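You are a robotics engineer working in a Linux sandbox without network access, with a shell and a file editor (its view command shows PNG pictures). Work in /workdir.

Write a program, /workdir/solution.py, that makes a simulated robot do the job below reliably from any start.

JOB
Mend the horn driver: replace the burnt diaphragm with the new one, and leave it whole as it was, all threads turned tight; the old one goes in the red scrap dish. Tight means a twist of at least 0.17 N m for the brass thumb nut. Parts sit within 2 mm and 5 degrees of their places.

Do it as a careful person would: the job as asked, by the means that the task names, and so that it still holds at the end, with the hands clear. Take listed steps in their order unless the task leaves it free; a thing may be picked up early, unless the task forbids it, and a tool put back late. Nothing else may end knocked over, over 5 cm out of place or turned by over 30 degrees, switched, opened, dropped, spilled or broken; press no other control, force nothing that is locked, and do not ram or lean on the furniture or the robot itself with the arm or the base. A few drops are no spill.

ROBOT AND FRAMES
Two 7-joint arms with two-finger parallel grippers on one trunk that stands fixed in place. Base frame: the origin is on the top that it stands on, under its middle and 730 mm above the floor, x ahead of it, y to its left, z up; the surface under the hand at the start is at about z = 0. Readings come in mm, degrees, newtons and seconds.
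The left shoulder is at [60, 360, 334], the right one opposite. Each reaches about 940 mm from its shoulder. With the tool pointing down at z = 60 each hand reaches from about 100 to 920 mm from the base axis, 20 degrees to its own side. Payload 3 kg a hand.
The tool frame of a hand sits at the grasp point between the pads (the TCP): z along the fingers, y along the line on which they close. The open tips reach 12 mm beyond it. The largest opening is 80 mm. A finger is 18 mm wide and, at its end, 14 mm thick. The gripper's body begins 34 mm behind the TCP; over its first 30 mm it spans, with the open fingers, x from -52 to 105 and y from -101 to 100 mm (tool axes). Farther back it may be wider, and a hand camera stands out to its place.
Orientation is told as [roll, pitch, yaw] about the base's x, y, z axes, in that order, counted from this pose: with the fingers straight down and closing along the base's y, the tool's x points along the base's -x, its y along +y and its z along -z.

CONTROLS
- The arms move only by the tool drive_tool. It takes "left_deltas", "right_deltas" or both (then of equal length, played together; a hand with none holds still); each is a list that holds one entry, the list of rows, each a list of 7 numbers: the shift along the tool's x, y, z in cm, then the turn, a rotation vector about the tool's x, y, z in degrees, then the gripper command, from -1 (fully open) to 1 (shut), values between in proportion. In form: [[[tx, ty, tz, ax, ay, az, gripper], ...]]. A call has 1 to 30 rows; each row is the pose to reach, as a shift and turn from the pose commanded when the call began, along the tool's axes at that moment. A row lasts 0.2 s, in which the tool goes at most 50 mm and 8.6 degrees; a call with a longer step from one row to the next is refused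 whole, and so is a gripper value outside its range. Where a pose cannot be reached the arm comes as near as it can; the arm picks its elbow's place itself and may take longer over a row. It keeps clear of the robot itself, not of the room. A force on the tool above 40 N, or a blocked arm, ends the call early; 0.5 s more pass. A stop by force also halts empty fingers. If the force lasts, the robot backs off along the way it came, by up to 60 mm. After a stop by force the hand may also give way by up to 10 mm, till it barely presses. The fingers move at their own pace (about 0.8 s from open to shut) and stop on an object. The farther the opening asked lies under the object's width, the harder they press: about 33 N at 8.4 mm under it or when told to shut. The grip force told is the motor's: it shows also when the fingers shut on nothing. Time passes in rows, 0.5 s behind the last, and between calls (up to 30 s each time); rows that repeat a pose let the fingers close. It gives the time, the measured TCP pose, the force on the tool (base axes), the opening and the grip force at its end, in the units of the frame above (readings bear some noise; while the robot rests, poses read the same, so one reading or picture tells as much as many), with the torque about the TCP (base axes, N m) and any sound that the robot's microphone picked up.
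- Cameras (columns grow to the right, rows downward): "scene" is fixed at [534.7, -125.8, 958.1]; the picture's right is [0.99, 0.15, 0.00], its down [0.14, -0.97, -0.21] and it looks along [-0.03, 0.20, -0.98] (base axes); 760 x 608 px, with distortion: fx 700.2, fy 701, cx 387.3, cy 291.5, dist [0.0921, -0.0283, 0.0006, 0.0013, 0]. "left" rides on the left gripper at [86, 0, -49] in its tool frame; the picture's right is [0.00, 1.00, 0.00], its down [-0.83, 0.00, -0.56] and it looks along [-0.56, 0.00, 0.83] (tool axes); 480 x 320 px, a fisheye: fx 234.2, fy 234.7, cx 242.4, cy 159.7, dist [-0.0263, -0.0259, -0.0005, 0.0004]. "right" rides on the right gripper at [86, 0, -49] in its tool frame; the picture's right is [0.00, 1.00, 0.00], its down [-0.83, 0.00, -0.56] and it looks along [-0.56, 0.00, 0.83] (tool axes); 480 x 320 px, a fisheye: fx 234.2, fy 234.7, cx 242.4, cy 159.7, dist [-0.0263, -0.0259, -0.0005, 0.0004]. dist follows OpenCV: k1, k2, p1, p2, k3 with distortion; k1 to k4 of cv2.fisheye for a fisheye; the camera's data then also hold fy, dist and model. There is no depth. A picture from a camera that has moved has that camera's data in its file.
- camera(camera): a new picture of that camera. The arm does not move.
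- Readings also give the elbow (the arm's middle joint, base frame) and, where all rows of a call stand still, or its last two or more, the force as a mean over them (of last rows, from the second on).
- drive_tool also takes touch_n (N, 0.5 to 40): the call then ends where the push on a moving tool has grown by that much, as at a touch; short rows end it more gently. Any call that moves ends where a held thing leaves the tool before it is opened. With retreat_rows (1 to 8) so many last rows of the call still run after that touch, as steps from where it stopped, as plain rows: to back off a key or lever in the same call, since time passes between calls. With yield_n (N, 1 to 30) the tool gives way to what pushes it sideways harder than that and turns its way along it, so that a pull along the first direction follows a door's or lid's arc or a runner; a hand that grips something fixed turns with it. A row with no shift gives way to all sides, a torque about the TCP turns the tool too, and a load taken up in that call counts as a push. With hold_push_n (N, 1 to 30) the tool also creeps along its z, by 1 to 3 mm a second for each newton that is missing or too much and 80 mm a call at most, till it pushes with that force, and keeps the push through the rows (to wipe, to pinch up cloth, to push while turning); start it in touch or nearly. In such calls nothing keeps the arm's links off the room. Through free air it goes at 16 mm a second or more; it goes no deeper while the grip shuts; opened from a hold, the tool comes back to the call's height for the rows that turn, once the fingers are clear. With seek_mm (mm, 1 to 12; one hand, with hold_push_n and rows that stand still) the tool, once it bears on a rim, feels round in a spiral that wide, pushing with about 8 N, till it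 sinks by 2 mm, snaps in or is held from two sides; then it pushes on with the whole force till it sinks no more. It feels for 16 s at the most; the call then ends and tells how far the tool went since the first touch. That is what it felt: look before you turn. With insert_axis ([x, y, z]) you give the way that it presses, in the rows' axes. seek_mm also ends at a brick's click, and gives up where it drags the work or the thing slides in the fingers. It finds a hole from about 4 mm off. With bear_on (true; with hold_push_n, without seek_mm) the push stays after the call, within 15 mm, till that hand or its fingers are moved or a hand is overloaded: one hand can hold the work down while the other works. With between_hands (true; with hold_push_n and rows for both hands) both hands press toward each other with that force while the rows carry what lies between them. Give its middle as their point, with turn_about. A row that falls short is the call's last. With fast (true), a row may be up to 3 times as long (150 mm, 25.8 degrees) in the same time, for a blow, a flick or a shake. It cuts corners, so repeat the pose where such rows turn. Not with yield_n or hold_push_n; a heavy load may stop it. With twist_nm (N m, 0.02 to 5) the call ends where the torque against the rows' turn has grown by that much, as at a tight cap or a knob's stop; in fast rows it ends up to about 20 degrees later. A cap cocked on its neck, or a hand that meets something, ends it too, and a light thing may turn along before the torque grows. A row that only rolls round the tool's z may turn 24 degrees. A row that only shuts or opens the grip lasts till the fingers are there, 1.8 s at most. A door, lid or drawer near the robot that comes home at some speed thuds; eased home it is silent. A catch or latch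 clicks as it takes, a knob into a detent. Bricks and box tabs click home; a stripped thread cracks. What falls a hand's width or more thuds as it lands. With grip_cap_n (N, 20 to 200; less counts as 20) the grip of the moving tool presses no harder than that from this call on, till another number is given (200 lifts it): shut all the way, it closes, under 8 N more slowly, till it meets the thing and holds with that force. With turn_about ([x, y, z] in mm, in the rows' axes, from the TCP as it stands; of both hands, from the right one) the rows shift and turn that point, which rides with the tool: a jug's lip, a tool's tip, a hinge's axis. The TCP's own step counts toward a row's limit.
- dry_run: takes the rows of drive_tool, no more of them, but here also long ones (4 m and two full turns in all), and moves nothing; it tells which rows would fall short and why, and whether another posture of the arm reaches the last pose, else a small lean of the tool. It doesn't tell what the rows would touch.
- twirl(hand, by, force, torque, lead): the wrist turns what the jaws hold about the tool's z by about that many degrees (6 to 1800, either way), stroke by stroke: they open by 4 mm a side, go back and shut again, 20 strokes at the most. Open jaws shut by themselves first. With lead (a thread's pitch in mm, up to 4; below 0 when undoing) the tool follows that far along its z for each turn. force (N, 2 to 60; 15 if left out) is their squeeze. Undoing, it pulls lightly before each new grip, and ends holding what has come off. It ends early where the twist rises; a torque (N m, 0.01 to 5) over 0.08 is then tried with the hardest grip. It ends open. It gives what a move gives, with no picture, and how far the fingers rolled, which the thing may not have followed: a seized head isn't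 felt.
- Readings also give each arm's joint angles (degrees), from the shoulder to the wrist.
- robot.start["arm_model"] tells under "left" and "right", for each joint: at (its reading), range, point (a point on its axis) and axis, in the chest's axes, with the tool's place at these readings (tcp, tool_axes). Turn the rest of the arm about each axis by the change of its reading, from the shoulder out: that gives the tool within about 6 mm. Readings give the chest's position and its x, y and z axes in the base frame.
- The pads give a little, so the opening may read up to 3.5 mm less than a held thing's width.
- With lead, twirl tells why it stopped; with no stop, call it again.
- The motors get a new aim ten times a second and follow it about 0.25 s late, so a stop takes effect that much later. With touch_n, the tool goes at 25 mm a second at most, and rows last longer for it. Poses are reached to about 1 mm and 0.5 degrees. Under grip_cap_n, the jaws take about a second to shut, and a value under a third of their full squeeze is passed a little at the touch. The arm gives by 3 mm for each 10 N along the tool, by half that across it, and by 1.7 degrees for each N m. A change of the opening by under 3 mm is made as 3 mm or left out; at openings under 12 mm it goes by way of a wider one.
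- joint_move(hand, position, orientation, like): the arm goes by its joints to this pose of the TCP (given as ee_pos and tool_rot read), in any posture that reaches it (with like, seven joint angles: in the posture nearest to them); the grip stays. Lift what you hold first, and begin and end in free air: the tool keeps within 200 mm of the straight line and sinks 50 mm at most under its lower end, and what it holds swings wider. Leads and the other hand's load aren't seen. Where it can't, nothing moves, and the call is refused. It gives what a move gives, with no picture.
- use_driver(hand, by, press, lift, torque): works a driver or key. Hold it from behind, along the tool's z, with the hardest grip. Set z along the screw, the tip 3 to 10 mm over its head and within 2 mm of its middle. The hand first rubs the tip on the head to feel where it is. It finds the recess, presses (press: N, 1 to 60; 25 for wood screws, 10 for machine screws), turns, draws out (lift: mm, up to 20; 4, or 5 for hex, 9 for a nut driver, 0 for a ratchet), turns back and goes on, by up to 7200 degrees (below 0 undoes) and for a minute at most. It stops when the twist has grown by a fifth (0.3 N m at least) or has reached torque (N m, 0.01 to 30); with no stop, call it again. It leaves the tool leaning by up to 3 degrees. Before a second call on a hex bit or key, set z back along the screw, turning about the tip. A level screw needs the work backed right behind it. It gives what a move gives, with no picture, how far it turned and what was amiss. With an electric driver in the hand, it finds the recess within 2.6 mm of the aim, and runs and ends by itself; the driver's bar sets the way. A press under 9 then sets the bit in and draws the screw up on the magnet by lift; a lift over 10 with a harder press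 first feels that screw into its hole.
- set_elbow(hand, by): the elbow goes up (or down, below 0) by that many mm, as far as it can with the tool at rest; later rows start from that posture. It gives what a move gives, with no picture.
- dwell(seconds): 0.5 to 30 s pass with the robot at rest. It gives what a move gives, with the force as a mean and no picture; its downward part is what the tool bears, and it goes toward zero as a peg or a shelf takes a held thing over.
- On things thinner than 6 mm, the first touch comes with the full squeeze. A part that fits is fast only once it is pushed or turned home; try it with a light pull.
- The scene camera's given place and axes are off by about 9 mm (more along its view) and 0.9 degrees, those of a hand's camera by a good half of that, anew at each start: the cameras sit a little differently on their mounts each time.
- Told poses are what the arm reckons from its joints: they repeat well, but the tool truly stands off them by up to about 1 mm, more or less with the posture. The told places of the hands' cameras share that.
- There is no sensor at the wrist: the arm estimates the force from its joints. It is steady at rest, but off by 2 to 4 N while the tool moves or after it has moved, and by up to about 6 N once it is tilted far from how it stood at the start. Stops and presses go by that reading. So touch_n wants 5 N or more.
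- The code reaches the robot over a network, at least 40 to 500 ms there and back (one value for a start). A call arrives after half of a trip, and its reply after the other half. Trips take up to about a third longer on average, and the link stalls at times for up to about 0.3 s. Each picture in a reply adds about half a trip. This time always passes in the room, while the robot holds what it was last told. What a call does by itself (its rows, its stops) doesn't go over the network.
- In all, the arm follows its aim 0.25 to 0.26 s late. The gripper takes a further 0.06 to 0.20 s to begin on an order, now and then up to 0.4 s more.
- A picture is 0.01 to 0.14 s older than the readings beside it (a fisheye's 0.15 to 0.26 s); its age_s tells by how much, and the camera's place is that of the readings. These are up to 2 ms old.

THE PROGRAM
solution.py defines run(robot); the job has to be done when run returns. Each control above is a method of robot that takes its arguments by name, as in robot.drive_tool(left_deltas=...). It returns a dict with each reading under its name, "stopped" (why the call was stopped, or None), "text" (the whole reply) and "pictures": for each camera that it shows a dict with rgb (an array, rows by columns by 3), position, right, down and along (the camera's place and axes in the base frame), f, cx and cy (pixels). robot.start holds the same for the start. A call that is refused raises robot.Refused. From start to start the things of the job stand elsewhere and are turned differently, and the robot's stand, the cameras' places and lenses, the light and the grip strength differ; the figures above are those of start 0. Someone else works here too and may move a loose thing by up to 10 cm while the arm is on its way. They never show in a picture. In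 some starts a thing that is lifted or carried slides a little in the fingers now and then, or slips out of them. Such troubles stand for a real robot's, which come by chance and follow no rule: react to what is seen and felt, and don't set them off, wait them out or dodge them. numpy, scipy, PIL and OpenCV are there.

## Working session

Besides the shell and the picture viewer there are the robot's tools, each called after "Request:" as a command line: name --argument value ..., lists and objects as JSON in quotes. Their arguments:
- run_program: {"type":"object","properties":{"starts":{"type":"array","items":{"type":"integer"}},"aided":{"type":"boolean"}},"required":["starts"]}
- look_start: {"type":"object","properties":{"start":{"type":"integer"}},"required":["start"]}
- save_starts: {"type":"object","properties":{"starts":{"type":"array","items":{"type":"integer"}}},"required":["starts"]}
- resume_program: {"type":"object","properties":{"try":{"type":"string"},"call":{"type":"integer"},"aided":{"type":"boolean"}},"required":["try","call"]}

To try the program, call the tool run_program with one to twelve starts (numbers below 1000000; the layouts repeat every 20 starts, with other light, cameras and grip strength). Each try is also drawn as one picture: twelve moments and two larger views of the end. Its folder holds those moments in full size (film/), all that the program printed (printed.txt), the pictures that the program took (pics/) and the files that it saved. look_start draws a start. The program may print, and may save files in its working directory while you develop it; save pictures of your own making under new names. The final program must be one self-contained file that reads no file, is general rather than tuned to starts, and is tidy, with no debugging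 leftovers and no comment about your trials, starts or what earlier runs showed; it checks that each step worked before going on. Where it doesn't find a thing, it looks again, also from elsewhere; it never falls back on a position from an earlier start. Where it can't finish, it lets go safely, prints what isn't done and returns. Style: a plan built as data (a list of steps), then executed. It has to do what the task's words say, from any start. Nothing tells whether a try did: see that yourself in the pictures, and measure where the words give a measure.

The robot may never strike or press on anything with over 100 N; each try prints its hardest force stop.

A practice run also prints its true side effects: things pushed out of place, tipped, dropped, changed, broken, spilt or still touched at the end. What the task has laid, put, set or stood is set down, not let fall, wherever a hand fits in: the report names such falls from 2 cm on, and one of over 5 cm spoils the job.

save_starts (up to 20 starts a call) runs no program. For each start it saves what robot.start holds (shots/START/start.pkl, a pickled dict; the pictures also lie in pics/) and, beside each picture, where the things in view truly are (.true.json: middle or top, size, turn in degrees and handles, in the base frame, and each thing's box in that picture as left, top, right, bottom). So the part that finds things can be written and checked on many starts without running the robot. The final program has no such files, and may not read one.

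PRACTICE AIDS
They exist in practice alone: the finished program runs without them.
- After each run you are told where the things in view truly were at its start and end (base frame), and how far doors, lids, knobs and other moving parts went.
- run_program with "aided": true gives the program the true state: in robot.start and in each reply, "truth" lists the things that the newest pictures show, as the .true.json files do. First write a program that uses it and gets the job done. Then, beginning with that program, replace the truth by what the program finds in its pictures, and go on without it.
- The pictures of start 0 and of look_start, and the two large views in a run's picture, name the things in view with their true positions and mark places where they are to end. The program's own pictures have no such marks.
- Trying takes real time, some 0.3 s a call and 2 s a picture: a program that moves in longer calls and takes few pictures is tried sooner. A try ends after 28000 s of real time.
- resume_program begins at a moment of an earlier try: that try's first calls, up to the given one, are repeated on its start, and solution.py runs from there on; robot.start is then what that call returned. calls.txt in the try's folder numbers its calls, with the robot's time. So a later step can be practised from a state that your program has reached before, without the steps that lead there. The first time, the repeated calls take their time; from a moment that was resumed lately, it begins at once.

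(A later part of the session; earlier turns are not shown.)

```bash
cd /workdir; sed -n 1,480p dev/p2_job.py
```

```text
# ---------------------------------------------------------------- the arms

SHOULDER = (60.0, -360.0)     # the right one
WRIST_TURNS = (-95.0, 185.0)  # the right hand's usable yaws, counted from the arm's heading
WRIST_Z, WRIST_ROOM = 210.0, 345.0  # the wrist over the grasp point; its room from the shoulder
LEFT_REST, RIGHT_REST = (520.0, 480.0, 420.0), (480.0, -480.0, 300.0)


def heading_to(place):
    return np.degrees(np.arctan2(place[Y] - SHOULDER[Y], place[X] - SHOULDER[X]))


def usable_yaws(place, wanted, spacing):
    """Yaws so far apart that the wrist can take at the place, nearest to the wanted one first."""
    low, high = heading_to(place) + np.array(WRIST_TURNS)
    yaws = wanted + np.arange(-720, 720, spacing)
    return sorted(yaws[(yaws >= low) & (yaws <= high)], key=lambda yaw: abs(yaw - wanted))


def cramp(hand):
    """How much nearer to the shoulder the wrist comes than the folded elbow likes."""
    return max(0.0, WRIST_ROOM - apart(to_base(hand, (0, 0, WRIST_Z)), SHOULDER))


def eased(hand):
    """An upright pose of the hand, leant away from the shoulder where that eases the elbow."""
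    heading, lean = np.radians(heading_to(hand)), min(25.0, np.degrees(cramp(hand) / WRIST_Z))
    return np.r_[hand[:4], -lean * np.sin(heading), lean * np.cos(heading)]


def crowding(hand, opening, points):
    """How far the points come into the room that the fingers and the gripper's body need."""
    x, y, z = to_local(hand, points).T
    fingers = np.max([abs(x) - FINGER_HALF, abs(y) - opening / 2 - FINGER_THICK,
                      -TIP_REACH - z], axis=0)
    body = np.max([BODY_X[0] - x, x - BODY_X[1], abs(y) - BODY_HALF, BODY_Z - z], axis=0)
    return max(0.0, 5 - fingers.min(initial=5), 10 - body.min(initial=10))


class Arm:
    """One arm. It keeps the pose last commanded, its aim, since rows count from there."""

    def __init__(self, robot, side):
        self.robot, self.side, self.reply = robot, side, robot.start
        self.aim, self.asked_opening = self.pose, min(self.read("opening"), 80.0)
        self.easy_posture = list(self.read("joint angles"))

    def read(self, name):
        return self.reply[f"{self.side}_{name}"]

    @property
    def pose(self):
        turn = Rotation.from_euler("xyz", self.read("tool_rot"), degrees=True)
        pose = pose_of(self.read("ee_pos"), turn.as_matrix())
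        middle = heading_to(pose) + np.mean(WRIST_TURNS) if self.side == "right" else 0
        return turned_to(pose, nearest_turn(pose[YAW], middle, 360))

    def drive(self, path, **options):
        """Run through (pose, opening) pairs, one a row; tell whether nothing stopped the hand."""
        axes, turn, rows = axes_of(self.aim) @ TOOL_AXES, np.zeros(3), []
        for pose, opening in path:
            short = Rotation.from_matrix(axes.T @ axes_of(pose) @ TOOL_AXES).as_rotvec(degrees=True)
            past_half_turn = np.linalg.norm(short - turn) > 90
            turn = short * (1 - 360 / np.linalg.norm(short)) if past_half_turn else short
            row = np.r_[(pose[:3] - self.aim[:3]) @ axes / 10, turn, 1 - opening / 40]
            rows.append(row.round(4).tolist())
        self.reply = self.robot.drive_tool(**{f"{self.side}_deltas": [rows]}, **options)
        self.aim, self.asked_opening = path[-1]
        if self.reply["stopped"] or "hold_push_n" in options:
            self.aim = self.pose
        return not self.reply["stopped"]

    def move(self, pose, step=30.0, **options):
        """Go straight to the pose at so many mm a row; tell whether nothing stopped the hand."""
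        change = pose - self.aim
        count = max(np.linalg.norm(change[:3]) / step, (abs(change[YAW]) + tilt_of(change)) / 8)
        poses = [*np.linspace(self.aim, pose, int(count) + 2)[1:], pose]
        return all(self.drive([(each, self.asked_opening) for each in poses[k:k + 20]], **options)
                   for k in range(0, len(poses), 20))

    def swing(self, pose):
        """Go through free air by the joints, which leaves the wrist untwisted."""
        angles = Rotation.from_matrix(axes_of(pose)).as_euler("xyz", degrees=True)
        try:
            self.reply = self.robot.joint_move(hand=self.side, position=pose[:3].tolist(),
                                               orientation=angles.tolist(), like=self.easy_posture)
        except self.robot.Refused:
            self.move(pose)
        self.aim = self.pose
        if np.linalg.norm((self.aim - pose)[:3]) > 10:
            raise Trouble(f"the {self.side} hand did not get where it was sent")

    def settle(self, pose):
        """Take out what the hand falls short of the pose by."""
        for _ in range(2):
            if 0.4 < apart(self.pose, pose) < 3:
                self.aim = np.r_[self.pose[:2], self.aim[2:]]
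                self.move(pose)

    def jaws(self, opening, **options):
        self.drive([(self.aim, min(opening, 80.0))], **options)

    def seek(self):
        """Feel round for the hole under what the hand bears on, and push it home."""
        self.drive([(self.aim, self.asked_opening)] * 2, hold_push_n=8, seek_mm=4)

    def stroke(self, start, turn, rise, force, pace=23.5):
        """Open round a nut, wind back to the start yaw, grip with the force and turn it."""
        def rolled(pose, yaw, rise, pace):
            count = int(abs(yaw - pose[YAW]) / pace) + 1
            return np.linspace(pose, shifted(turned_to(pose, yaw), z=rise), count + 1)[1:]

        wide = 2 * NUT.radius + 10
        back = rolled(self.aim, start, 0.0, 23.5)
        forth = rolled(back[-1], start + turn, rise, pace)
        path = [(pose, wide) for pose in (self.aim, *back)]
        path += [(pose, 0.0) for pose in (back[-1], *forth)]
        if not self.drive(path, grip_cap_n=force):
            raise Trouble("the hand was stopped while turning a nut")

    def holds(self, kind):
        width = 2 * kind.radius
        return (width - kind.squash - 5 < self.read("opening") < width + 3
                and self.read("finger_force") > 3)


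# ---------------------------------------------------------------- the job

CARRY_Z, SURVEY_Z = 135.0, 290.0
LIGHT_GRIP, HARD_GRIP = 21.0, 38.0
TIGHT_TWIST = 0.22  # N m, with a margin over the 0.17 asked for
FLAT, SEEN = 6.0, 0.5  # the tilt that counts as none; the share of an outline that must show
# In the driver's frame: places to lay parts down, to pass them on and to search from.
SPARE_PLACES = ((-175, -25), (0, -170), (-100, -170), (100, -170))
MEETING_PLACE = (50, -150, 300)
LOOKOUTS = ((0, 0), (170, -60), (-130, -60), (280, 0))
# Views for calibration: the yaw from the arm's heading, the hand's height, its pitch.
CALIBRATION_VIEWS = ((0, 220, 0), (-90, 160, 0), (0, 140, 0), (0, 150, -20), (90, 150, 0))


@dataclass(eq=False)
class Part:
    name: str
    kind: Kind
    aside: tuple = ()        # where it waits meanwhile, in the driver's frame
    seat_x: float = 0.0      # where it belongs on the line through the studs
    shiny: bool = None       # whether its dome shines, for a diaphragm
    pose: np.ndarray = None  # where it was last seen or put
    fallen: bool = False     # whether it fell there, so that it has to be set down anew


class Job:
    """What is known of the bench, and the steps that the plan is made of."""

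    def __init__(self, robot):
        self.robot = robot
        self.arm, self.left = Arm(robot, "right"), Arm(robot, "left")
        self.camera, self.scene_camera = Camera(), Camera()
        self.parts = {part.name: part for part in (
            Part("near nut", NUT, (-155, -88), -STUD_X), Part("far nut", NUT, (-113, -92), STUD_X),
            Part("cover", COVER, (-135, 50)), Part("felt pad", PAD, (-122, -30)),
            Part("burnt diaphragm", DIAPHRAGM, shiny=False),
            Part("new diaphragm", DIAPHRAGM, shiny=True))}
        self.driver, self.dish, self.tall = None, None, np.zeros((0, 3))
        self.held, self.hold = None, None  # the part in the hand, and its pose in the hand's frame
        self.clinging = False              # whether it stayed on a finger when they last opened
        self.slant = 0.0                   # the turn of the pictures, changed after a vain search

    # ------------------------------------------------------------ moving about

    def move(self, pose, **options):
        arrived = self.arm.move(pose, **options)
        self.check_held()
        return arrived

    def check_held(self):
        if self.held is not None and not self.arm.holds(self.held.kind):
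            part, self.held = self.held, None
            part.fallen = True
            part.pose = upright(self.arm.pose, self.driver[Z] + BOARD_TOP, self.arm.pose[YAW])
            raise Trouble(f"the {part.name} slipped out of the fingers")

    def rise(self):
        if self.arm.aim[Z] < CARRY_Z - 1:
            self.move(raised(self.arm.aim, CARRY_Z), step=15)

    def travel(self, pose):
        """Go to a pose by way of the carrying height."""
        self.rise()
        arrived = self.move(raised(pose, max(pose[Z], CARRY_Z)))
        if arrived and pose[Z] < CARRY_Z:
            arrived = self.move(pose, step=5, touch_n=10)
        if not arrived or np.linalg.norm((self.arm.pose - pose)[:3]) > 4:
            raise Trouble("the hand did not get where it was sent")

    def obstacles(self, place, but):
        """The top points of each thing round the place."""
        ground = at_height(grid_around(place, 130, 4), self.driver[Z]).reshape(-1, 3)
        ground[over_board(self.driver, ground), Z] += BOARD_TOP
        base = at_height(grid_around((0, 0), BASE_HALF, 4), BASE_TOP).reshape(-1, 3)
        studs = np.array([(x, 0, STUD_TOP) for x in STUDS])
        things = [ground, self.tall, to_base(self.driver, np.r_[base, disc(48, PLATE_TOP)]),
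                  to_base(self.driver, studs)]
        if self.dish is not None:
            tray = at_height(grid_around((0, 0), DISH_HALF[Y], 2.5), DISH_RIM).reshape(-1, 3)
            beyond = (np.abs(tray[:, :2]) - DISH_HALF).max(1)
            things.append(to_base(self.dish, tray[(beyond <= 0) & (beyond > -6)]))
        return things + [to_base(part.pose, np.concatenate([
            disc(radius, top) + (x, y, 0) for x, y, radius, _, top in part.kind.solids]))
            for part in self.lying(but)]

    def lying(self, but=None):
        return [part for part in self.parts.values()
                if part.pose is not None and part not in (but, self.held)]

    def roomiest(self, hands, opening, but=None, handicaps=0.0):
        """Of some poses for the hand, best liked first, the one that keeps clearest of things."""
        things = self.obstacles(hands[0], but)
        costs = [sum(crowding(hand, opening, points) ** 2 for points in things)
                 + (cramp(hand) / 6) ** 2 + 0.3 * rank for rank, hand in enumerate(hands)]
        return hands[int(np.argmin(np.add(costs, handicaps)))]

    # ------------------------------------------------------------ looking

    def snap(self):
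        picture = self.robot.camera(camera="right")["pictures"]["right"]
        load = None if self.held is None else (self.held.kind, carried(self.arm.pose, self.hold))
        return View(picture, self.camera, self.arm.pose, self.arm.read("opening"), load)

    def look(self, hand):
        self.rise()
        if self.held is None:
            self.arm.asked_opening = 80.0
        self.travel(hand)
        return self.snap()

    def look_before(self, hand):
        """A picture of the place where the hand is to go, from over it."""
        return self.look(eased(shifted(upright(hand, CARRY_Z, hand[YAW]), x=30)))

    def views_of(self, place, height=CARRY_Z):
        """Two pictures of the place from different sides."""
        hands = [eased(shifted(upright(place, height, yaw), x=30))
                 for yaw in usable_yaws(place, self.driver[YAW] + self.slant, 30)]
        last = self.roomiest(hands, 80)
        others = [hand for hand in hands if 45 < abs(hand[YAW] - last[YAW]) < 135]
        first = self.roomiest(sorted(others, key=lambda hand: -hand[YAW]), 80)
        return [self.look(first), self.look(last)]

    def likely_places(self, shape, last):
        """Where a thing may be: where it was, then wherever its colours show from higher up."""
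        if last is not None:
            yield last
        centre = self.driver if last is None else last
        lookouts = sorted((shifted(self.driver, x, y) for x, y in LOOKOUTS),
                          key=lambda lookout: apart(lookout, centre))
        tried = []
        for lookout in lookouts:
            for yaw in usable_yaws(lookout, self.driver[YAW] + self.slant, 180):
                view = self.look(eased(upright(lookout, 230, yaw)))
                found = spots([view], shape, lookout, 240, [self.driver[Z] + BOARD_TOP])
                for spot in sorted(found, key=lambda spot: apart(spot, centre)):
                    standing = np.linalg.norm(self.tall[:, :2] - spot[:2], axis=1) < 20
                    if not standing.any() and all(apart(spot, old) > 15 for old in tried):
                        tried.append(spot)
                        yield spot

    def search(self, name, shape, last, levels, identify, height=CARRY_Z):
        """The pose of a thing and the pictures that show it; identify fits and judges a guess."""
        for place in self.likely_places(shape, last):
            views = self.views_of(place, height)
            for guess in [place] + spots(views, shape, place, 60, np.add(levels, self.driver[Z])):
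                pose = identify(views, guess)
                if pose is not None:
                    self.slant = 0.0
                    return pose, views
        self.slant = nearest_turn(self.slant + 70, 0, 180)
        raise Trouble(f"the {name} was not found")

    def find_driver(self):
        def identify(views, guess):
            pose = fit_turn(views, MAGNET, turned_to(guess, self.driver[YAW]), 15, 0)
            pose = fit(views, MAGNET, upright(pose, self.driver[Z], pose[YAW]), (X, Y, YAW), (3, 2))
            return pose if support(views, MAGNET, pose) > SEEN else None

        self.driver, views = self.search("driver", MAGNET, self.driver, [0], identify)
        return views

    def find_dish(self):
        def identify(views, guess):
            poses = [dish_pose(view, guess, self.driver[Z]) for view in views]
            return next((pose for pose in poses[::-1] if pose is not None), None)

        self.dish, _ = self.search("scrap dish", DISH, self.dish, [0], identify, height=190)

    def find(self, part):
        """Update where the part lies, and give the pictures that show it."""
        shape = part.kind.shape

        def identify(views, guess):
            if apart(guess, self.seat_of(part)) < 12:
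                self.driver = fit(views, MAGNET, self.driver, (X, Y, YAW))
                pose = fit_middle(views, shape, self.seat_of(part), 4, 6)
                if (self.in_seat(part, pose) and support(views, shape.core, pose) > SEEN
                        and self.may_be(part, views, pose)):
                    return self.at_rest(part, views, pose)
            pose, share = fit_lying(views, part.kind.lying_shape, guess)
            if share > SEEN + 0.1 and self.may_be(part, views, pose):
                return self.at_rest(part, views, pose)
            return None

        part.pose, views = self.search(part.name, shape, part.pose, range(0, 100, 9), identify)
        return views

    def may_be(self, part, views, pose):
        """Whether a fitted outline has the part's colours and is not that of its like."""
        if not -10 < pose[Z] < 110 or coloured(views, pose, *part.kind.shape.patches[0][:4]) < 0.4:
            return False
        if part.shiny is not None:
            return part.shiny == (coloured(views, pose, "scorched", 12, 0, 10) < 0.5)
        return not any(other is not part and other.kind is part.kind
                       and apart(other.pose, pose) < other.kind.radius
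                       for other in self.parts.values())

    def at_rest(self, part, views, pose):
        """A fitted pose made exact where the part lies flat on something known."""
        levels = self.driver[Z] + np.array([0, BOARD_TOP, DISH_FLOOR, COVER_TOP, part.kind.seat_z])
        level = levels[np.abs(levels - pose[Z]).argmin()]
        flat = upright(pose, level if abs(level - pose[Z]) < 2 else pose[Z], pose[YAW])
        flat, shape = self.refit(part, views, flat), part.kind.lying_shape
        leans = support(views, shape, pose) > support(views, shape, flat) + 0.08
        return pose if leans and tilt_of(pose) > FLAT else flat

    def shape_at(self, part, pose):
        """In the driver only a part's round middle stands out."""
        return part.kind.shape.core if self.in_seat(part, pose) else part.kind.lying_shape

    def refit(self, part, views, pose):
        shape = self.shape_at(part, pose)
        return fit(views, shape, pose, (X, Y, YAW) if shape.period else (X, Y), (3, 2))

    def seat_of(self, part):
        return shifted(self.driver, x=part.seat_x, z=part.kind.seat_z)

    def in_seat(self, part, pose):
        """Whether the pose is the part's place; a nut may be anywhere on its thread."""
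        seat, period = self.seat_of(part), part.kind.shape.period
        lowest = seat[Z] - (THREAD_PITCH * THREAD_TURNS if part.kind is NUT else 0)
        turn = nearest_turn(pose[YAW] - seat[YAW], 0, period) if period else 0
        return (apart(pose, seat) < 1.8 + part.kind.play and lowest - 3 < pose[Z] < seat[Z] + 2
                and tilt_of(pose) < FLAT and abs(turn) < 4)

    def is_seated(self, part):
        return self.in_seat(part, part.pose)

    # ------------------------------------------------------------ taking and putting

    def reach_for(self, part, views):
        """Bring the open fingers round a part that the pictures show, after a closer look."""
        kind = part.kind
        opening = min(2 * kind.radius + 16, 80)
        wanted = nearest_turn(part.pose[YAW], self.driver[YAW], 180) if kind.shape.period else None
        yaws = (usable_yaws(part.pose, self.driver[YAW], 15) if wanted is None
                else usable_yaws(part.pose, wanted, 180))
        pitches = (0,) if self.is_seated(part) else (0, 20, -20)
        hands = [pitched(shifted(turned_to(part.pose, yaw), z=kind.grip_z + abs(pitch) / 10), pitch)
                 for pitch in pitches for yaw in yaws]
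        hand = self.roomiest(hands, opening, part, np.repeat(np.abs(pitches), len(yaws)))
        grasp = seen_from(part.pose, hand)
        self.arm.asked_opening = opening
        self.travel(shifted(hand, z=28))
        view = self.snap()
        if support([view], self.shape_at(part, part.pose), part.pose, 3.0) < SEEN:
            raise Trouble(f"the {part.name} is no longer where it was")
        part.pose = self.refit(part, [*views, view], part.pose)
        yaw, hand = hand[YAW], carried(part.pose, grasp)
        hand[YAW] = nearest_turn(hand[YAW], yaw, 360)
        self.move(shifted(hand, z=6), step=4, touch_n=8)
        self.move(hand, step=1.5, touch_n=6)
        if np.linalg.norm((self.arm.pose - hand)[:3]) > 3.5:
            raise Trouble(f"the fingers met something on the way to the {part.name}")
        self.arm.settle(hand)

    def note_hold(self, part):
        """The jaws have centred the part along their line; the rest is as it was seen."""
        self.held, self.hold = part, seen_from(self.arm.pose, part.pose)
        self.hold[Y] = 0.0
        self.hold[YAW] = nearest_turn(self.hold[YAW], 0, 180) if part.kind.shape.period else 0.0

    def take(self, part, views):
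        kind = part.kind
        self.reach_for(part, views)
        self.arm.jaws(0, grip_cap_n=LIGHT_GRIP)
        if not self.arm.holds(kind):
            raise Trouble(f"the fingers did not get hold of the {part.name}")
        self.note_hold(part)
        hand = self.arm.aim
        clear = 8 + (kind.entry_z - kind.seat_z if apart(hand, self.driver) < 60 else 0)
        if not self.move(hand + (0, 0, clear, 0, 0, 0), step=3, touch_n=15):
            self.move(hand, step=2, touch_n=10)
            self.held = None
            raise Trouble(f"the {part.name} is stuck")
        self.rise()

    def hand_for(self, pose):
        """The hand's pose that puts the held part at the pose."""
        axes = axes_of(pose) @ axes_of(self.hold).T
        hand = pose_of(pose[:3] - axes @ self.hold[:3], axes)
        return turned_to(hand, nearest_turn(hand[YAW], pose[YAW], 360))

    def placings(self, pose, spacing):
        """The hand's poses that put the held part there, turned by multiples of the spacing."""
        yaws = usable_yaws(pose, pose[YAW], spacing)
        return [self.hand_for(turned_to(pose, yaw)) for yaw in yaws]

    def measure_slide(self):
        """See how far the held part has slid down between the fingers, and allow for it."""
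        view, kind = self.snap(), self.held.kind
        view.load = None
        pinch = min(1.0, view.opening / (2 * kind.radius)) if kind.squash else 1.0
        holds = [self.hold - (0, 0, slide, 0, 0, 0) for slide in np.arange(0, 10, 0.5)]
        shares = [support([view], kind.shape, carried(view.hand, hold), 1.0, pinch)
                  for hold in holds]
        best = int(np.argmax(shares))
        if shares[best] > max(shares[:4]) + 0.15:
            self.hold = holds[best]

    def release(self, pose):
        """Draw the fingers off the part, and feel that it has not stayed on one of them."""
        part, self.held, hand = self.held, None, self.arm.aim
        part.pose, part.fallen, width = pose, False, 2 * part.kind.radius
        self.arm.jaws(width + 12)
        if self.clinging:
            self.move(pitched(hand - (0, 0, 4, 0, 0, 0), 12), step=1, touch_n=25)
        self.move(shifted(hand, z=24), step=8)
        self.arm.jaws(width - 12, grip_cap_n=LIGHT_GRIP)
        self.clinging = self.arm.holds(part.kind)
        if self.clinging:
            self.held = part
            raise Trouble(f"the {part.name} clings to a finger")
        self.rise()

    def set_down(self, hand):
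        """Lower the held part till it bears, about where the hand has that pose, and let go."""
        self.travel(hand + (0, 0, 12, 0, 0, 0))
        if self.move(hand - (0, 0, 6, 0, 0, 0), step=1, touch_n=6):
            raise Trouble(f"there is nothing under the {self.held.name}")
        self.release(carried(hand, self.hold))

    def bare_places(self, places):
        """Those of the places that a look shows to be bare, each with the hand's pose there."""
        kind = self.held.kind
        for x, y in places:
            spot = shifted(self.driver, x, y)
            ground, level = ("wood", BOARD_TOP) if over_board(self.driver, spot[:3]) else ("mat", 0)
            spot[Z] += level
            if all(apart(spot, other.pose) > kind.radius + other.kind.radius + 14
                   for other in self.lying()):
                hand = self.roomiest(self.placings(spot, 180), 2 * kind.radius + 12)
                view = self.look_before(hand)
                if all(is_bare(view, shifted(spot, x, y), ground, radius + 8)
                       for x, y, radius, _, _ in kind.solids):
                    yield spot, hand
        raise Trouble(f"there is no bare place for the {self.held.name}")

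    def lay_aside(self):
        """Set the held part on a bare place of the board, or else of the mat."""
        places = filter(None, (self.held.aside, *SPARE_PLACES))
        self.set_down(next(self.bare_places(places))[1])

    def turn_over(self):
        """Pass the held part to the left hand, which takes its other side and sets it down."""
        part, left, kind = self.held, self.left, self.held.kind
        spot, _ = next(self.bare_places(SPARE_PLACES))
        meeting = turned_to(shifted(self.driver, *MEETING_PLACE), 0)
        cross, opening = -45 if kind.shape.period else -90, 2 * kind.radius + 16
        self.travel(meeting)
        try:
```

```bash
cd /workdir; sed -n 480,1000p dev/p2_job.py
```

```text
        try:
            self.arm.swing(meeting + (0, 0, 0, -45, 90, 0))
            self.check_held()
            grasp = np.array([0, 0, kind.height - kind.grip_z, cross, 180, 0])
            hand = carried(carried(self.arm.pose, self.hold), grasp)
            near = shifted(hand, z=150)
            left.asked_opening = opening
            left.move(upright(near, LEFT_REST[Z], 0))
            left.swing(near)
            left.move(shifted(hand, z=35))
            left.move(hand, step=3, touch_n=12)
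            left.jaws(0, grip_cap_n=LIGHT_GRIP)
            if not left.holds(kind):
                raise Trouble(f"the left hand did not get hold of the {part.name}")
            self.held, part.pose = None, spot
            self.arm.jaws(opening)
            self.move(shifted(self.arm.aim, z=150), step=15)
            self.arm.swing(upright(RIGHT_REST, RIGHT_REST[Z], 0))
            hand = shifted(turned_to(spot, spot[YAW] + cross), z=kind.grip_z)
            left.swing(raised(hand, meeting[Z] - 70))
            left.move(shifted(hand, z=40))
            left.move(shifted(hand, z=14), step=5, touch_n=10)
            left.move(shifted(hand, z=-10), step=1, touch_n=6)
        finally:
            left.jaws(opening)
            left.move(shifted(left.aim, z=40), step=8)
            self.rest_left()

    def rest_left(self):
        self.left.move(raised(self.left.aim, LEFT_REST[Z]))
        self.left.move(upright(LEFT_REST, LEFT_REST[Z], 0))

    # ------------------------------------------------------------ the steps

    def survey(self):
        """Move the left arm aside, find the driver, and calibrate the hand's camera on it."""
        self.rest_left()
        self.arm.jaws(80)
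        self.move(upright(self.arm.aim, max(self.arm.aim[Z], SURVEY_Z), self.arm.aim[YAW]))
        scene = View(self.robot.camera(camera="scene")["pictures"]["scene"], self.scene_camera)
        ahead = [upright((x, y), 0, 0) for x, y in ((450, 0), (450, -250), (450, 200), (650, -100))]
        for place in spots([scene], MAGNET, ahead[0], 400, [0]) + ahead:
            view = self.look(upright(place, SURVEY_Z, heading_to(place)))
            pose = self.driver_in(view, place, 220)
            if pose is not None:
                break
        else:
            raise Trouble("the driver was not found")
        views = [self.look(pitched(shifted(upright(pose, z, heading_to(pose) + yaw), x=30), pitch))
                 for yaw, z, pitch in CALIBRATION_VIEWS]
        fits = [(view, self.driver_in(view, pose, 50)) for view in views]
        fits = [(view, own) for view, own in fits if own is not None]
        if len(fits) < 3:
            raise Trouble("the driver could not be made out from enough sides")
        self.driver = calibrate(*zip(*fits))
        if support([view for view, _ in fits], WHOLE_DRIVER, self.driver) < SEEN:
            self.camera.mount = np.zeros(6)
            raise Trouble("the pictures of the driver do not agree")
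        self.driver[YAW] = nearest_turn(self.driver[YAW], heading_to(self.driver), 180)
        self.tall = tall_things(views, self.driver)
        for part in self.parts.values():
            if not part.shiny:
                part.pose = shifted(self.driver, x=part.seat_x,
                                    z=COVER_TOP if part.kind is NUT else part.kind.seat_z)

    def driver_in(self, view, place, radius):
        """The whole driver as one picture shows it near the place, or None."""
        for spot in spots([view], MAGNET, place, radius, [place[Z]]) + [place]:
            pose = fit_turn([view], WHOLE_DRIVER, spot, 25, 15)
            if support([view], WHOLE_DRIVER, pose) > SEEN and abs(pose[Z]) < 30:
                return pose
        return None

    def unscrew(self, nut):
        """Turn the nut off its thread and lift it."""
        views = self.find(nut)
        if not self.is_seated(nut):
            return
        self.reach_for(nut, views)
        start, sweep = heading_to(nut.pose) + WRIST_TURNS[0], np.ptp(WRIST_TURNS)
        top = self.seat_of(nut)[Z] + NUT.grip_z
        needed = int(np.ceil(360 * THREAD_TURNS / sweep))
        for count in range(1, needed + 5):
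            rise = np.clip(top - self.arm.aim[Z], 0, THREAD_PITCH * sweep / 360)
            self.arm.stroke(start, sweep, rise, HARD_GRIP if count == 1 else LIGHT_GRIP)
            if not self.arm.holds(NUT):
                raise Trouble(f"the fingers lost the {nut.name}")
            if count >= needed:
                hand = self.arm.aim
                if self.arm.move(shifted(hand, z=6), step=1, touch_n=8):
                    self.held, self.hold = nut, upright((0, 0), -NUT.grip_z, 0)
                    self.move(shifted(hand, z=16), step=3)
                    return
                self.arm.move(hand)
        raise Trouble(f"the {nut.name} does not come off")

    def park(self, part):
        """Lay the part on the board."""
        if self.held is not part:
            self.take(part, self.find(part))
        self.lay_aside()

    def scrap(self, part):
        """Lay the part in the scrap dish."""
        self.find_dish()
        if self.held is not part:
            views = self.find(part)
            if self.in_dish(part) and not part.fallen:
                return
            self.take(part, views)
        middle = shifted(self.dish, z=DISH_FLOOR)
        middle[YAW] = nearest_turn(middle[YAW], self.driver[YAW], 180)
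        hand = self.roomiest(self.placings(middle, 30), 2 * part.kind.radius + 12)
        if coloured([self.look_before(hand)], middle, "dish", 0, 0, 36) < 0.7:
            raise Trouble("the scrap dish is no longer where it was")
        self.set_down(hand)
        self.find(part)
        if not self.in_dish(part):
            raise Trouble(f"the {part.name} is not in the dish")

    def in_dish(self, part):
        inside = np.abs(to_local(self.dish, part.pose[:3])[:2]) < np.array(DISH_HALF) - 15
        return inside.all() and part.pose[Z] < DISH_RIM

    def seat(self, part):
        """Put the part in its place in the driver."""
        if self.held is part:
            self.lay_aside()
        views = self.find(part)
        if self.is_seated(part) and not part.fallen:
            return
        self.take(part, views)
        if tilt_of(self.hold) > FLAT:
            self.lay_aside()
            self.take(part, self.find(part))
        self.find_driver()
        self.measure_slide()
        seat = self.seat_of(part)
        hand = self.placings(seat, 180)[0]
        above = hand + (0, 0, part.kind.entry_z - part.kind.seat_z + 4, 0, 0, 0)
        self.travel(above + (0, 0, 8, 0, 0, 0))
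        if self.move(above, step=1.5, touch_n=6):
            self.arm.settle(above)
            self.move(hand - (0, 0, 4, 0, 0, 0), step=1.2, touch_n=6)
        if self.arm.pose[Z] > hand[Z] + 1.5:
            self.arm.seek()
            self.check_held()
        if self.arm.pose[Z] > hand[Z] + 2.5:
            raise Trouble(f"the {part.name} does not go into its place")
        self.release(seat)
        self.find(part)
        if not self.is_seated(part):
            raise Trouble(f"the {part.name} does not sit in its place")

    def centre(self, part):
        """Nudge a part that has play into the middle of its seat, by two pinches crosswise."""
        self.seat(part)
        seat, width = self.seat_of(part), 2 * part.kind.radius
        if apart(part.pose, seat) < 1.0:
            return
        for yaw in usable_yaws(seat, seat[YAW] + 45, 90)[:2]:
            hand = shifted(turned_to(seat, yaw), z=part.kind.grip_z + 1.5)
            self.arm.asked_opening = width + 12
            self.travel(hand)
            self.arm.settle(hand)
            self.arm.jaws(width - 3, grip_cap_n=LIGHT_GRIP)
            self.arm.jaws(width + 12)
        self.find(part)
        if not self.is_seated(part) or apart(part.pose, self.seat_of(part)) > 1.5:
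            raise Trouble(f"the {part.name} lies off the middle")

    def tighten(self, nut):
        """Run the nut down its thread, then turn it with a hard grip till it bears the twist."""
        views = self.find(nut)
        if not self.is_seated(nut):
            self.seat(nut)
            views = self.find(nut)
        self.reach_for(nut, views)
        start, sweep = heading_to(nut.pose) + WRIST_TURNS[1], np.ptp(WRIST_TURNS)
        bottom = self.driver[Z] + COVER_TOP + NUT.grip_z
        needed = int(np.ceil(360 * THREAD_TURNS / sweep))
        for count in range(1, needed + 4):
            sink = np.clip(self.arm.aim[Z] - bottom, 0, THREAD_PITCH * sweep / 360)
            self.arm.stroke(start, -sweep, -sink, LIGHT_GRIP)
            if not self.arm.holds(NUT):
                raise Trouble(f"the fingers lost the {nut.name}")
            if count >= needed and self.bears_twist():
                break
        else:
            raise Trouble(f"the {nut.name} does not get tight")
        nut.pose[Z] = self.driver[Z] + COVER_TOP
        self.find(nut)
        if not self.is_seated(nut) or nut.pose[Z] > self.driver[Z] + COVER_TOP + 2:
            raise Trouble(f"the {nut.name} is not down on the cover")

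    def bears_twist(self):
        """Turn the nut hard, then twice measure the twist that falls away as the jaws open."""
        start = heading_to(self.arm.aim) + 30
        self.arm.stroke(start, -45, 0.0, HARD_GRIP, pace=4)
        twists = []
        for count in range(10):
            self.arm.stroke(start - 7 * count, -12, 0.0, HARD_GRIP, pace=3)
            loaded = self.arm.read("torque")[Z]
            self.arm.jaws(2 * NUT.radius + 10)
            twists.append(loaded - self.arm.read("torque")[Z])
            if sum(twist > TIGHT_TWIST for twist in twists) == 2:
                return True
        return False

    def inspect(self, scrap):
        """See that the driver is whole and the scrap still in its dish, and lift the hand clear."""
        self.scrap(scrap)
        if support(self.find_driver(), WHOLE_DRIVER, self.driver) < SEEN:
            raise Trouble("the driver does not look whole")
        self.travel(upright(self.driver, SURVEY_Z, self.driver[YAW]))

    def recover(self):
        """After trouble: open the fingers unless they carry something, and go up."""
        self.arm.aim = self.arm.pose
        if self.held is None:
            self.arm.jaws(max(self.arm.asked_opening, self.arm.read("opening") + 12))
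        self.rise()

    def let_go(self):
        """Leave the hand empty and clear of things."""
        try:
            self.recover()
            if self.held is not None:
                self.lay_aside()
        except (Trouble, self.robot.Refused):
            if self.held is not None:
                self.arm.move(upright(self.arm.aim, 10, self.arm.aim[YAW]), step=2, touch_n=6)
                self.arm.jaws(80)
                self.arm.move(raised(self.arm.aim, CARRY_Z), step=15)


PLAN = (
    (Job.survey,),
    (Job.unscrew, "near nut"), (Job.park, "near nut"),
    (Job.unscrew, "far nut"), (Job.park, "far nut"),
    (Job.park, "cover"),
    (Job.park, "felt pad"),
    (Job.scrap, "burnt diaphragm"),
    (Job.seat, "new diaphragm"),
    (Job.seat, "felt pad"), (Job.centre, "felt pad"),
    (Job.seat, "cover"),
    (Job.seat, "near nut"), (Job.tighten, "near nut"),
    (Job.seat, "far nut"), (Job.tighten, "far nut"),
    (Job.inspect, "burnt diaphragm"),
)
TRIES = 5


def described(step):
    return " ".join((step[0].__name__, *step[1:]))


def carry_out(job, step):
    """Do one step, trying again after trouble; tell whether it got done."""
    action, *names = step
    for attempt in range(TRIES):
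        try:
            if attempt:
                job.recover()
            action(job, *(job.parts[name] for name in names))
            return True
        except (Trouble, job.robot.Refused) as trouble:
            print(f"{described(step)}: {trouble}")
    return False


def run(robot):
    job = Job(robot)
    for number, step in enumerate(PLAN):
        if not carry_out(job, step):
            job.let_go()
            print("Not done:", ", ".join(described(rest) for rest in PLAN[number:]))
            return
    print("The horn driver is mended.")
```

```bash
cd /workdir/dev; for f in t39.py t40.py t38.py t31.py t10.py rec.py mkexp.py build.sh lg.sh ed.py x1.py x2.py pk.py; do echo "#### $f"; cat $f; done; ls ../runs
```

```text
#### t39.py
import pairs,t10,numpy as np,prog as G,pickle
np.set_printoptions(precision=2,suppress=True,linewidth=170)
def ringlight(v,pose,r,z):
    a=np.linspace(0,2*np.pi,36,endpoint=False); p=G.to_base(pose,np.c_[r*np.cos(a),r*np.sin(a),0*a+z])[None]
    return G.sample(v.channels['light'],v.project(p))[0]
M={'NUT':((5.2,17),(9,14)),'PAD':((11,15),(17,12)),'COVER':((25,24),(20,24)),'DIAPHRAGM':((5,23),(19,17))}
def cue(kind,views,pose):
    a,b=M[kind]; r=[np.median(ringlight(v,pose,*a)-ringlight(v,pose,*b)) for v in views]
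    t=[np.median(G.sample(v.tones,v.project(G.to_base(pose,G.disc(9,23))[None]))[0],0) for v in views]
    return np.r_[r,np.mean(t,0)] if kind=='DIAPHRAGM' else np.array(r)
inv={'NUT':[('015_start61',4,(537,-115,0)),('012_start53',10,(408,-109,9)),('013_start66',78,(405,6,79)),('013_start66',84,(390,-20,79))],
 'PAD':[('015_start61',12,(467,-185,0))],'COVER':[('015_start61',21,(312,-135,9))],'DIAPHRAGM':[('016_start61',5,(231,-138,9)),('016_start61',16,(538,-114,0))]}
for kind in M:
    K=getattr(G,kind); R=[]
    for p in pairs.get(kind):
        c=np.array(p['true']['centre'])
        if p['true']['tilt']>90: continue
        pose,share=G.fit_lying(p['views'],K.lying_shape,G.upright(c+(5,-4,0),c[2]-K.height/2,45))
        R.append(np.r_[cue(kind,p['views'],pose),G.to_base(pose,(0,0,K.height/2))[2]-c[2]-p['driver'][2],G.tilt_of(pose)-p['true']['tilt']])
    R=np.array(R); print(kind,len(R),'upright\n',np.percentile(R,[0,10,50,90,100],axis=0))
    for run,k,c in inv[kind]:
        S,V=t10.views(run); vs=[V[k],V[k+1]]
        pose,share=G.fit_lying(vs,K.lying_shape,G.upright(c,c[2],45)); print('  inv',run,k,pose,round(share,2),cue(kind,vs,pose),round(G.coloured(vs,pose,*K.shape.patches[0][:4]),2))
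#### t40.py
import t10,glob,os,numpy as np,prog as G,cv2
np.set_printoptions(precision=2,suppress=True,linewidth=170)
K={'near nut':G.NUT,'far nut':G.NUT,'cover':G.COVER,'felt pad':G.PAD,'burnt diaphragm':G.DIAPHRAGM,'new diaphragm':G.DIAPHRAGM}
def stat(view,pose,mat,radius):
    grid=G.grid_around((0,0),radius,2.0); pts=G.to_base(pose,G.at_height(grid,0))
    other=(view.sees(pts)-view.share_of(mat,pts))*(np.linalg.norm(grid,axis=-1)<=radius)
    return cv2.blur(other,(5,5)).max(), other.sum()/(np.linalg.norm(grid,axis=-1)<=radius).sum()
R=[]
for r in sorted(glob.glob('../runs/008_*')+glob.glob('../runs/01[123]_*')):
    run=os.path.basename(r); S,V=t10.views(run)
    for s in S:
        if 'lay_aside' not in s['tag']: continue
        v=V[s['k']]; kind=K[s['held'][0]]; h=G.shifted(G.upright(v.hand,0,v.hand[3]),x=-30)
        on=G.over_board(s['driver'],h[:3]); spot=G.upright(h,s['driver'][2]+(9 if on else 0),s['driver'][3])
        st=np.max([stat(v,G.shifted(spot,x,y),'wood' if on else 'mat',rad+8) for x,y,rad,_,_ in kind.solids],0)
        R.append((st[0],st[1],run,s['k'],s['held'][0],G.to_local(s['driver'],spot[:3])[:2].round()))
print(len(R),np.percentile([r[0] for r in R],[50,75,90]))
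for r in sorted(R,key=lambda r:-r[0])[:26]: print('%.2f %.2f'%r[:2],*r[2:])
#### t38.py
import t10,numpy as np,prog as G,pk
np.set_printoptions(precision=1,suppress=True,linewidth=170)
def job_at(S,V,k):
    s=S[k]; j=G.Job.__new__(G.Job); j.driver=s['driver']; j.dish=None; j.held=None
    K={'near nut':G.NUT,'far nut':G.NUT,'cover':G.COVER,'felt pad':G.PAD,'burnt diaphragm':G.DIAPHRAGM,'new diaphragm':G.DIAPHRAGM}
    j.parts={n:G.Part(n,K[n],pose=p) for n,p in s['parts'].items()}
    j.tall=G.tall_things([V[i] for i in range(2,7)],j.driver); return j
if __name__=='__main__':
  S,V=t10.views('013_start57'); j=job_at(S,V,43); part=j.parts['felt pad']; kind=part.kind
  print({n:p.pose for n,p in j.parts.items()})
  R=[]
  for pitch in (0,20,-20):
    for yaw in G.usable_yaws(part.pose,45,15):
        hand=G.pitched(G.shifted(G.turned_to(part.pose,yaw),z=kind.grip_z+abs(pitch)/10),pitch)
        c=[G.crowding(hand,56,p) for p in j.obstacles(hand,part)]
        R.append((sum(x*x for x in c)+(G.cramp(hand)/6)**2+abs(pitch),pitch,yaw,G.tilt_of(hand),np.array(c)))
  for r in sorted(R,key=lambda r:r[0])[:10]: print(round(r[0]),r[1],round(r[2]),round(r[3]),r[4])
  print([s['k'] for s in S if 'lay_aside' in s['tag']])
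#### t31.py
import pairs,numpy as np,sys
import prog as G
from collections import Counter
np.set_printoptions(precision=1,suppress=True,linewidth=170)
for kind in ('PAD','DIAPHRAGM','COVER','NUT'):
  n=0; S=[]
  for p in pairs.get(kind):
    c=np.array(p['true']['centre']); K=getattr(G,kind)
    if c[2]>50 and c[2]!=72: continue
    j=G.Job.__new__(G.Job); j.driver=p['driver']; part=G.Part('x',K,shiny={'new':True,'bur':False}.get(p['name'][:3])); j.parts={}
    pose,share=G.fit_lying(p['views'],K.lying_shape,G.upright(c+(5,-4,0),c[2]-K.height/2,45))
    ok=j.may_be(part,p['views'],pose); r=j.at_rest(part,p['views'],pose); e=G.to_base(r,(0,0,K.height/2))-c; n+=1; S.append(share)
    if not ok or share<0.68 or abs(G.tilt_of(r)-p['true']['tilt'])>4 or np.linalg.norm(e)>2: print(p['run'],p['k'],p['name'],ok,round(share,2),round(G.tilt_of(r)),p['true']['tilt'],e)
  print(kind,n,min(S))
#### t10.py
import pk,cv2,numpy as np,sys
import prog as G
def views(run):
    S=pk.load(run); cam=G.Camera(); out={}
    for s in S:
        if s['cam']!='right': continue
        r=s['read']; cam.mount=s['mount'] if s['mount'] is not None else np.zeros(6)
        hand=G.pose_of(r['right_ee_pos'],G.Rotation.from_euler('xyz',r['right_tool_rot'],degrees=True).as_matrix())
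        kinds={'near nut':G.NUT,'far nut':G.NUT,'cover':G.COVER,'felt pad':G.PAD,'burnt diaphragm':G.DIAPHRAGM,'new diaphragm':G.DIAPHRAGM}
        load=None if s['held'] is None else (kinds[s['held'][0]],G.carried(hand,s['held'][1]))
        out[s['k']]=G.View(s['pic'],cam,hand,r['right_opening'],load)
    return S,out
if __name__=='__main__':
    for n in range(20,32):
        S,V=views('008_start%d'%n); res=[]
        for s in S:
            if 'lay_aside' in s['tag'] and s['k']<23:
                v=V[s['k']]; spot=G.upright(v.hand,9,45); pts=G.to_base(spot,G.disc(36,0))[None]; t=G.sample(v.tones,v.project(pts))[v.sees(pts)]
                res.append((s['k'],s['held'][0][:3],round(float(G.coloured([v],spot,'wood',0,0,36)),2),round(v.sees(pts).mean(),2),np.median(t,0).round(2).tolist()))
        print(n,[r for i,r in enumerate(res) if i<2 or r[1]=='cov'])
    pk.show('008_start24',[18,20,21,22,23,25])
#### rec.py


# ======== development recorder (not part of the program)
import pickle as _pickle, time as _time, sys as _sys, traceback as _tb
_LOG = open('log.txt', 'w'); _T0 = _time.time()
def _log(*a): print(*a, file=_LOG, flush=True)
def _r(p): return None if p is None else np.round(np.asarray(p, float), 1).tolist()
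class _Rec:
    def __init__(s, robot):
        s.r = robot; s.start = robot.start; s.Refused = robot.Refused; s.n = 0; s.k = 0; s.last = robot.start; s.truth = robot.start.get('truth') or []
        if 'right_opening' not in s.start: s.start = s.last = robot.dwell(seconds=0.5)
        s.f = open('snaps.pk', 'wb'); s.job = None
    def who(s):
        f = _sys._getframe(2); names = []
        while f and f.f_code.co_name not in ('carry_out', 'run', '_run0'):
            if f.f_code.co_name not in ('<genexpr>', '<listcomp>', 'drive', 'call', 'wrapped'): names.append(f.f_code.co_name)
            f = f.f_back
        return '>'.join(names[::-1])
    def drive_tool(s, **kw):
        s.n += 1; h = 'left' if 'left_deltas' in kw else 'right'; w = s.who()
        try: l = s.last = s.r.drive_tool(**kw)
        except s.Refused as e:
            _log(s.n, w, 'REFUSED', e); raise
        rows = kw[h + '_deltas'][0]
        _log(s.n, 't', l['clock'], w, len(rows), {k: v for k, v in kw.items() if 'deltas' not in k} or '', l[h + '_ee_pos'], l[h + '_tool_rot'], 'F', l[h + '_wrist_force'], 'T', l[h + '_torque'], 'op', l[h + '_opening'], l[h + '_finger_force'], 'j', [round(l[h + '_joint angles'][i]) for i in (3, 4, 5, 6)], ('STOP ' + str(l['stopped'])) if l['stopped'] else '', ('SOUND ' + str(l['sound'])) if l.get('sound') else '')
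        return l
    def camera(s, **kw):
        s.n += 1; w = s.who(); r = s.r.camera(**kw); s.truth = r.get('truth') or []
        j = s.job
        _pickle.dump(dict(k=s.k, call=s.n, tag=w, cam=kw['camera'], pic=r['pictures'][kw['camera']], truth=r.get('truth'), read={k: v for k, v in s.last.items() if k not in ('pictures', 'truth', 'text')},
                          mount=None if j is None else j.camera.mount.copy(), driver=None if j is None or j.driver is None else j.driver.copy(),
                          held=None if j is None or j.held is None else (j.held.name, j.hold.copy()), parts=None if j is None else {n: None if p.pose is None else p.pose.copy() for n, p in j.parts.items()}), s.f); s.f.flush()
        _log(s.n, 'PIC', s.k, w); s.k += 1
        return r
    def __getattr__(s, name):
        def call(**kw):
            s.n += 1; l = s.last = getattr(s.r, name)(**kw)
            h = kw.get('hand', 'right')
            _log(s.n, 't', l.get('clock'), s.who(), name, h, l.get(h + '_ee_pos'), l.get(h + '_tool_rot'), 'op', l.get(h + '_opening'), 'j', l.get(h + '_joint angles'), l.get('stopped'))
            return l
        return call
_NAMES = {'near nut': 'thumb nut', 'far nut': 'thumb nut', 'cover': 'driver cover', 'felt pad': 'felt pad', 'burnt diaphragm': 'burnt dia', 'new diaphragm': 'new dia'}
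def _true(job, name, near):
    c = [t for t in job.robot.truth if name in t['name'] and 'centre' in t]
    if not c or near is None: return None
    return min(c, key=lambda t: np.linalg.norm(np.array(t['centre'][:2]) - near[:2]))
def _cmp(job, part, pose, tag):
    t = _true(job, _NAMES[part.name], pose)
    mid = to_base(pose, (0, 0, part.kind.height / 2))
    _log('   ', tag, part.name, _r(pose), *(('| err', _r(mid - t['centre']), 'true', t['centre'], 'yaw', t.get('yaw'), 'tilt', t.get('tilt')) if t else ()))
def _wrap(name, after):
    old = getattr(Job, name)
    def wrapped(self, *a, **k):
        self.robot.job = self
        out = old(self, *a, **k)
        try: after(self, *a)
        except Exception: _log(_tb.format_exc())
        return out
    wrapped.__name__ = name
    setattr(Job, name, wrapped)
def _drv(job, *a):
    t = _true(job, 'magnet', job.driver); _log('    DRIVER', _r(job.driver), t and (t['centre'], t.get('yaw')), 'mount', _r(job.camera.mount))
def _dish(job):
    t = _true(job, 'dish', job.dish); _log('    DISH', _r(job.dish), t and (t['centre'], t.get('yaw')))
_find0 = Job.find
def _find(self, part):
    views = _find0(self, part)
    if part.name == 'felt pad' and apart(part.pose, self.driver) < 6: _log('    PADOFF', _r(part.pose[:2] - self.driver[:2])); _drv(self)
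    _cmp(self, part, part.pose, 'FOUND s=%.2f c=%.2f' % (support(views, self.shape_at(part, part.pose), part.pose), coloured(views, part.pose, *part.kind.shape.patches[0][:4])))
    return views
Job.find = _find
_wrap('reach_for', lambda j, p, *a: _cmp(j, p, p.pose, 'REACHED'))
_wrap('measure_slide', lambda j: (_log('    HOLD', _r(j.hold)), _cmp(j, j.held, carried(j.arm.pose, j.hold), 'HELD')))
_wrap('find_driver', _drv); _wrap('find_dish', _dish); _wrap('snap', lambda j: None)
_carry0 = carry_out
def carry_out(job, step):
    job.robot.job = job
    _log('=====', described(step), 'real', round(_time.time() - _T0))
    ok = _carry0(job, step)
    if step[0].__name__ == 'survey' and ok: _drv(job)
    return ok
_print0 = print
def print(*a, **k):
    _print0(*a, **k)
    if 'file' not in k: _print0('!!!!!', *a, file=_LOG, flush=True)
_run0 = run
def run(robot):
    try: _run0(_Rec(robot))
    except Exception: _log(_tb.format_exc()); raise
#### mkexp.py
# mkexp.py RUN K scenario.py : solution.py = program + recorder + state of snap K + scenario(job)
import sys,pk,t10,prog as G,numpy as np
run,k,sc=sys.argv[1],int(sys.argv[2]),sys.argv[3]
S,V=t10.views(run); s=S[k]
tall=G.tall_things([V[i] for i in range(2,7)],s['driver'])
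L=lambda p:None if p is None else np.round(p,3).tolist()
src=open('prog.py').read()+open('rec.py').read()+'''
def _restore(robot):
    job=Job(robot); robot.job=job
    job.camera.mount=np.array(%r); job.driver=np.array(%r); job.tall=np.array(%r).reshape(-1,3)
    job.camera.mat=np.array(%r)
    for n,p in %r.items(): job.parts[n].pose=None if p is None else np.array(p)
    return job
'''%(L(s['mount']),L(s['driver']),np.round(tall).tolist(),L(V[k].camera.mat),{n:L(p) for n,p in s['parts'].items()})+open(sc).read()+'''
def run(robot):
    try: scenario(_restore(_Rec(robot)))
    except Exception: _log(_tb.format_exc()); raise
'''
open('../solution.py','w').write(src); print('call of snap',s['call'])
#### build.sh
#!/bin/sh
cd /workdir/dev; cat p1_vision.py p2_job.py > prog.py
if [ "$1" = rec ]; then cat prog.py rec.py > ../solution.py; elif [ "$1" = final ]; then cp prog.py ../solution.py; fi
#### lg.sh
#!/bin/sh
# lg.sh RUN FROM TO
sed -n "$2,$3p" /workdir/runs/$1/log.txt | grep -v 'views_of>look>travel\|>rise>' | sed -e 's/ T \[[^]]*\]//' -e 's/STOP stopped in row/STOP/' -e 's/(right hand): //' -e 's/>move>move/>mv/' -e 's/_find>find>search/F/' -e "s/{'touch_n': /{t/" -e "s/{'grip_cap_n': /{g/" -e 's/the force on the tool changed by as much as was asked.*/touch/' -e 's/; the commanded pose.*//' | cut -c1-${4:-200}
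#### ed.py
class F:
    def __init__(s,p): s.p=p; s.t=open(p).read()
    def sub(s,a,b):
        assert s.t.count(a)==1,(s.t.count(a),a); s.t=s.t.replace(a,b)
    def save(s): open(s.p,'w').write(s.t)
#### x1.py
def scenario(job):
    global SPARE_PLACES
    SPARE_PLACES=((0,-170),(-100,-170),(-235,30),(-175,-25),(-235,-70),(100,-170))
    for name in ('near nut','felt pad','cover','new diaphragm'):
        part=job.parts[name]; _log('=====',name)
        try:
            job.take(part,job.find(part)); job.turn_over()
            job.views_of(part.pose)
            job.look(eased(upright(part.pose,230,45)))
            job.travel(shifted(part.pose,z=part.kind.grip_z+28)); job.snap()
        except (Trouble,job.robot.Refused) as e:
            print(name,e); job.recover()
        _log(job.left.reply.get('left_joint angles'))
#### x2.py
def scenario(job):
    global SPARE_PLACES
    for name,SPARE_PLACES in (('new diaphragm',((-235,30),(-175,-25),(0,-170))),('burnt diaphragm',((0,-170),(-100,-170)))):
        part=job.parts[name]; _log('=====',name)
        try:
            if name[0]=='b': job.find_dish()
            job.take(part,job.find(part)); job.turn_over()
            job.views_of(part.pose)
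            job.look(eased(upright(part.pose,230,45)))
            job.travel(shifted(turned_to(part.pose,45),z=part.kind.grip_z+28)); job.snap()
        except (Trouble,job.robot.Refused) as e:
            print(name,e); job.recover()
    job.rise()
#### pk.py
import pickle, numpy as np, cv2
def load(run):
    out=[]
    with open('/workdir/runs/%s/snaps.pk'%run,'rb') as f:
        while True:
            try: out.append(pickle.load(f))
            except EOFError: return out
def bgr(s): return np.ascontiguousarray(s['pic']['rgb'][...,::-1])
def tru(s,names=('diaph','nut','cover','pad')):
    return [(t['name'],t['centre'],t.get('yaw'),t.get('tilt')) for t in s['truth'] or [] if 'centre' in t and any(n in t['name'] for n in names)]
def show(run,ks,cols=3,scale=1.0,out='/workdir/pics/s.png'):
    S=load(run); ims=[]
    for k in ks:
        im=bgr(S[k]).copy(); im=cv2.resize(im,(int(480*scale),int(320*scale)),interpolation=cv2.INTER_CUBIC); cv2.putText(im,'%d t=%s'%(k,S[k]['read'].get('clock')),(5,18),0,.55,(0,255,255),2); ims.append(im)
    while len(ims)%cols: ims.append(ims[0]*0)
    cv2.imwrite(out,np.vstack([np.hstack(ims[i:i+cols]) for i in range(0,len(ims),cols)]))
    return S
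if __name__=='__main__':
    import sys
    ks=[int(a) for a in sys.argv[2:]]; S=show(sys.argv[1],ks)
    for k in ks: print(k,S[k]['tag'],tru(S[k]))
002_start0
003_start0
004_start0
004_start12
005_start14
005_start18
005_start2
005_start5
005_start7
005_start9
006_start1
006_start14
006_start9
008_start20
008_start21
008_start22
008_start23
008_start24
008_start25
008_start26
008_start27
008_start28
008_start29
008_start30
008_start31
009_start20
010_start20
011_start32
011_start33
011_start34
011_start35
011_start36
011_start37
011_start38
011_start39
011_start40
011_start42
012_start41
012_start43
012_start44
012_start45
012_start46
012_start47
012_start48
012_start49
012_start50
012_start52
012_start53
012_start55
013_start56
013_start57
013_start58
013_start59
013_start60
013_start61
013_start62
013_start63
013_start64
013_start65
013_start66
013_start70
014_start61
015_start61
016_start61
```

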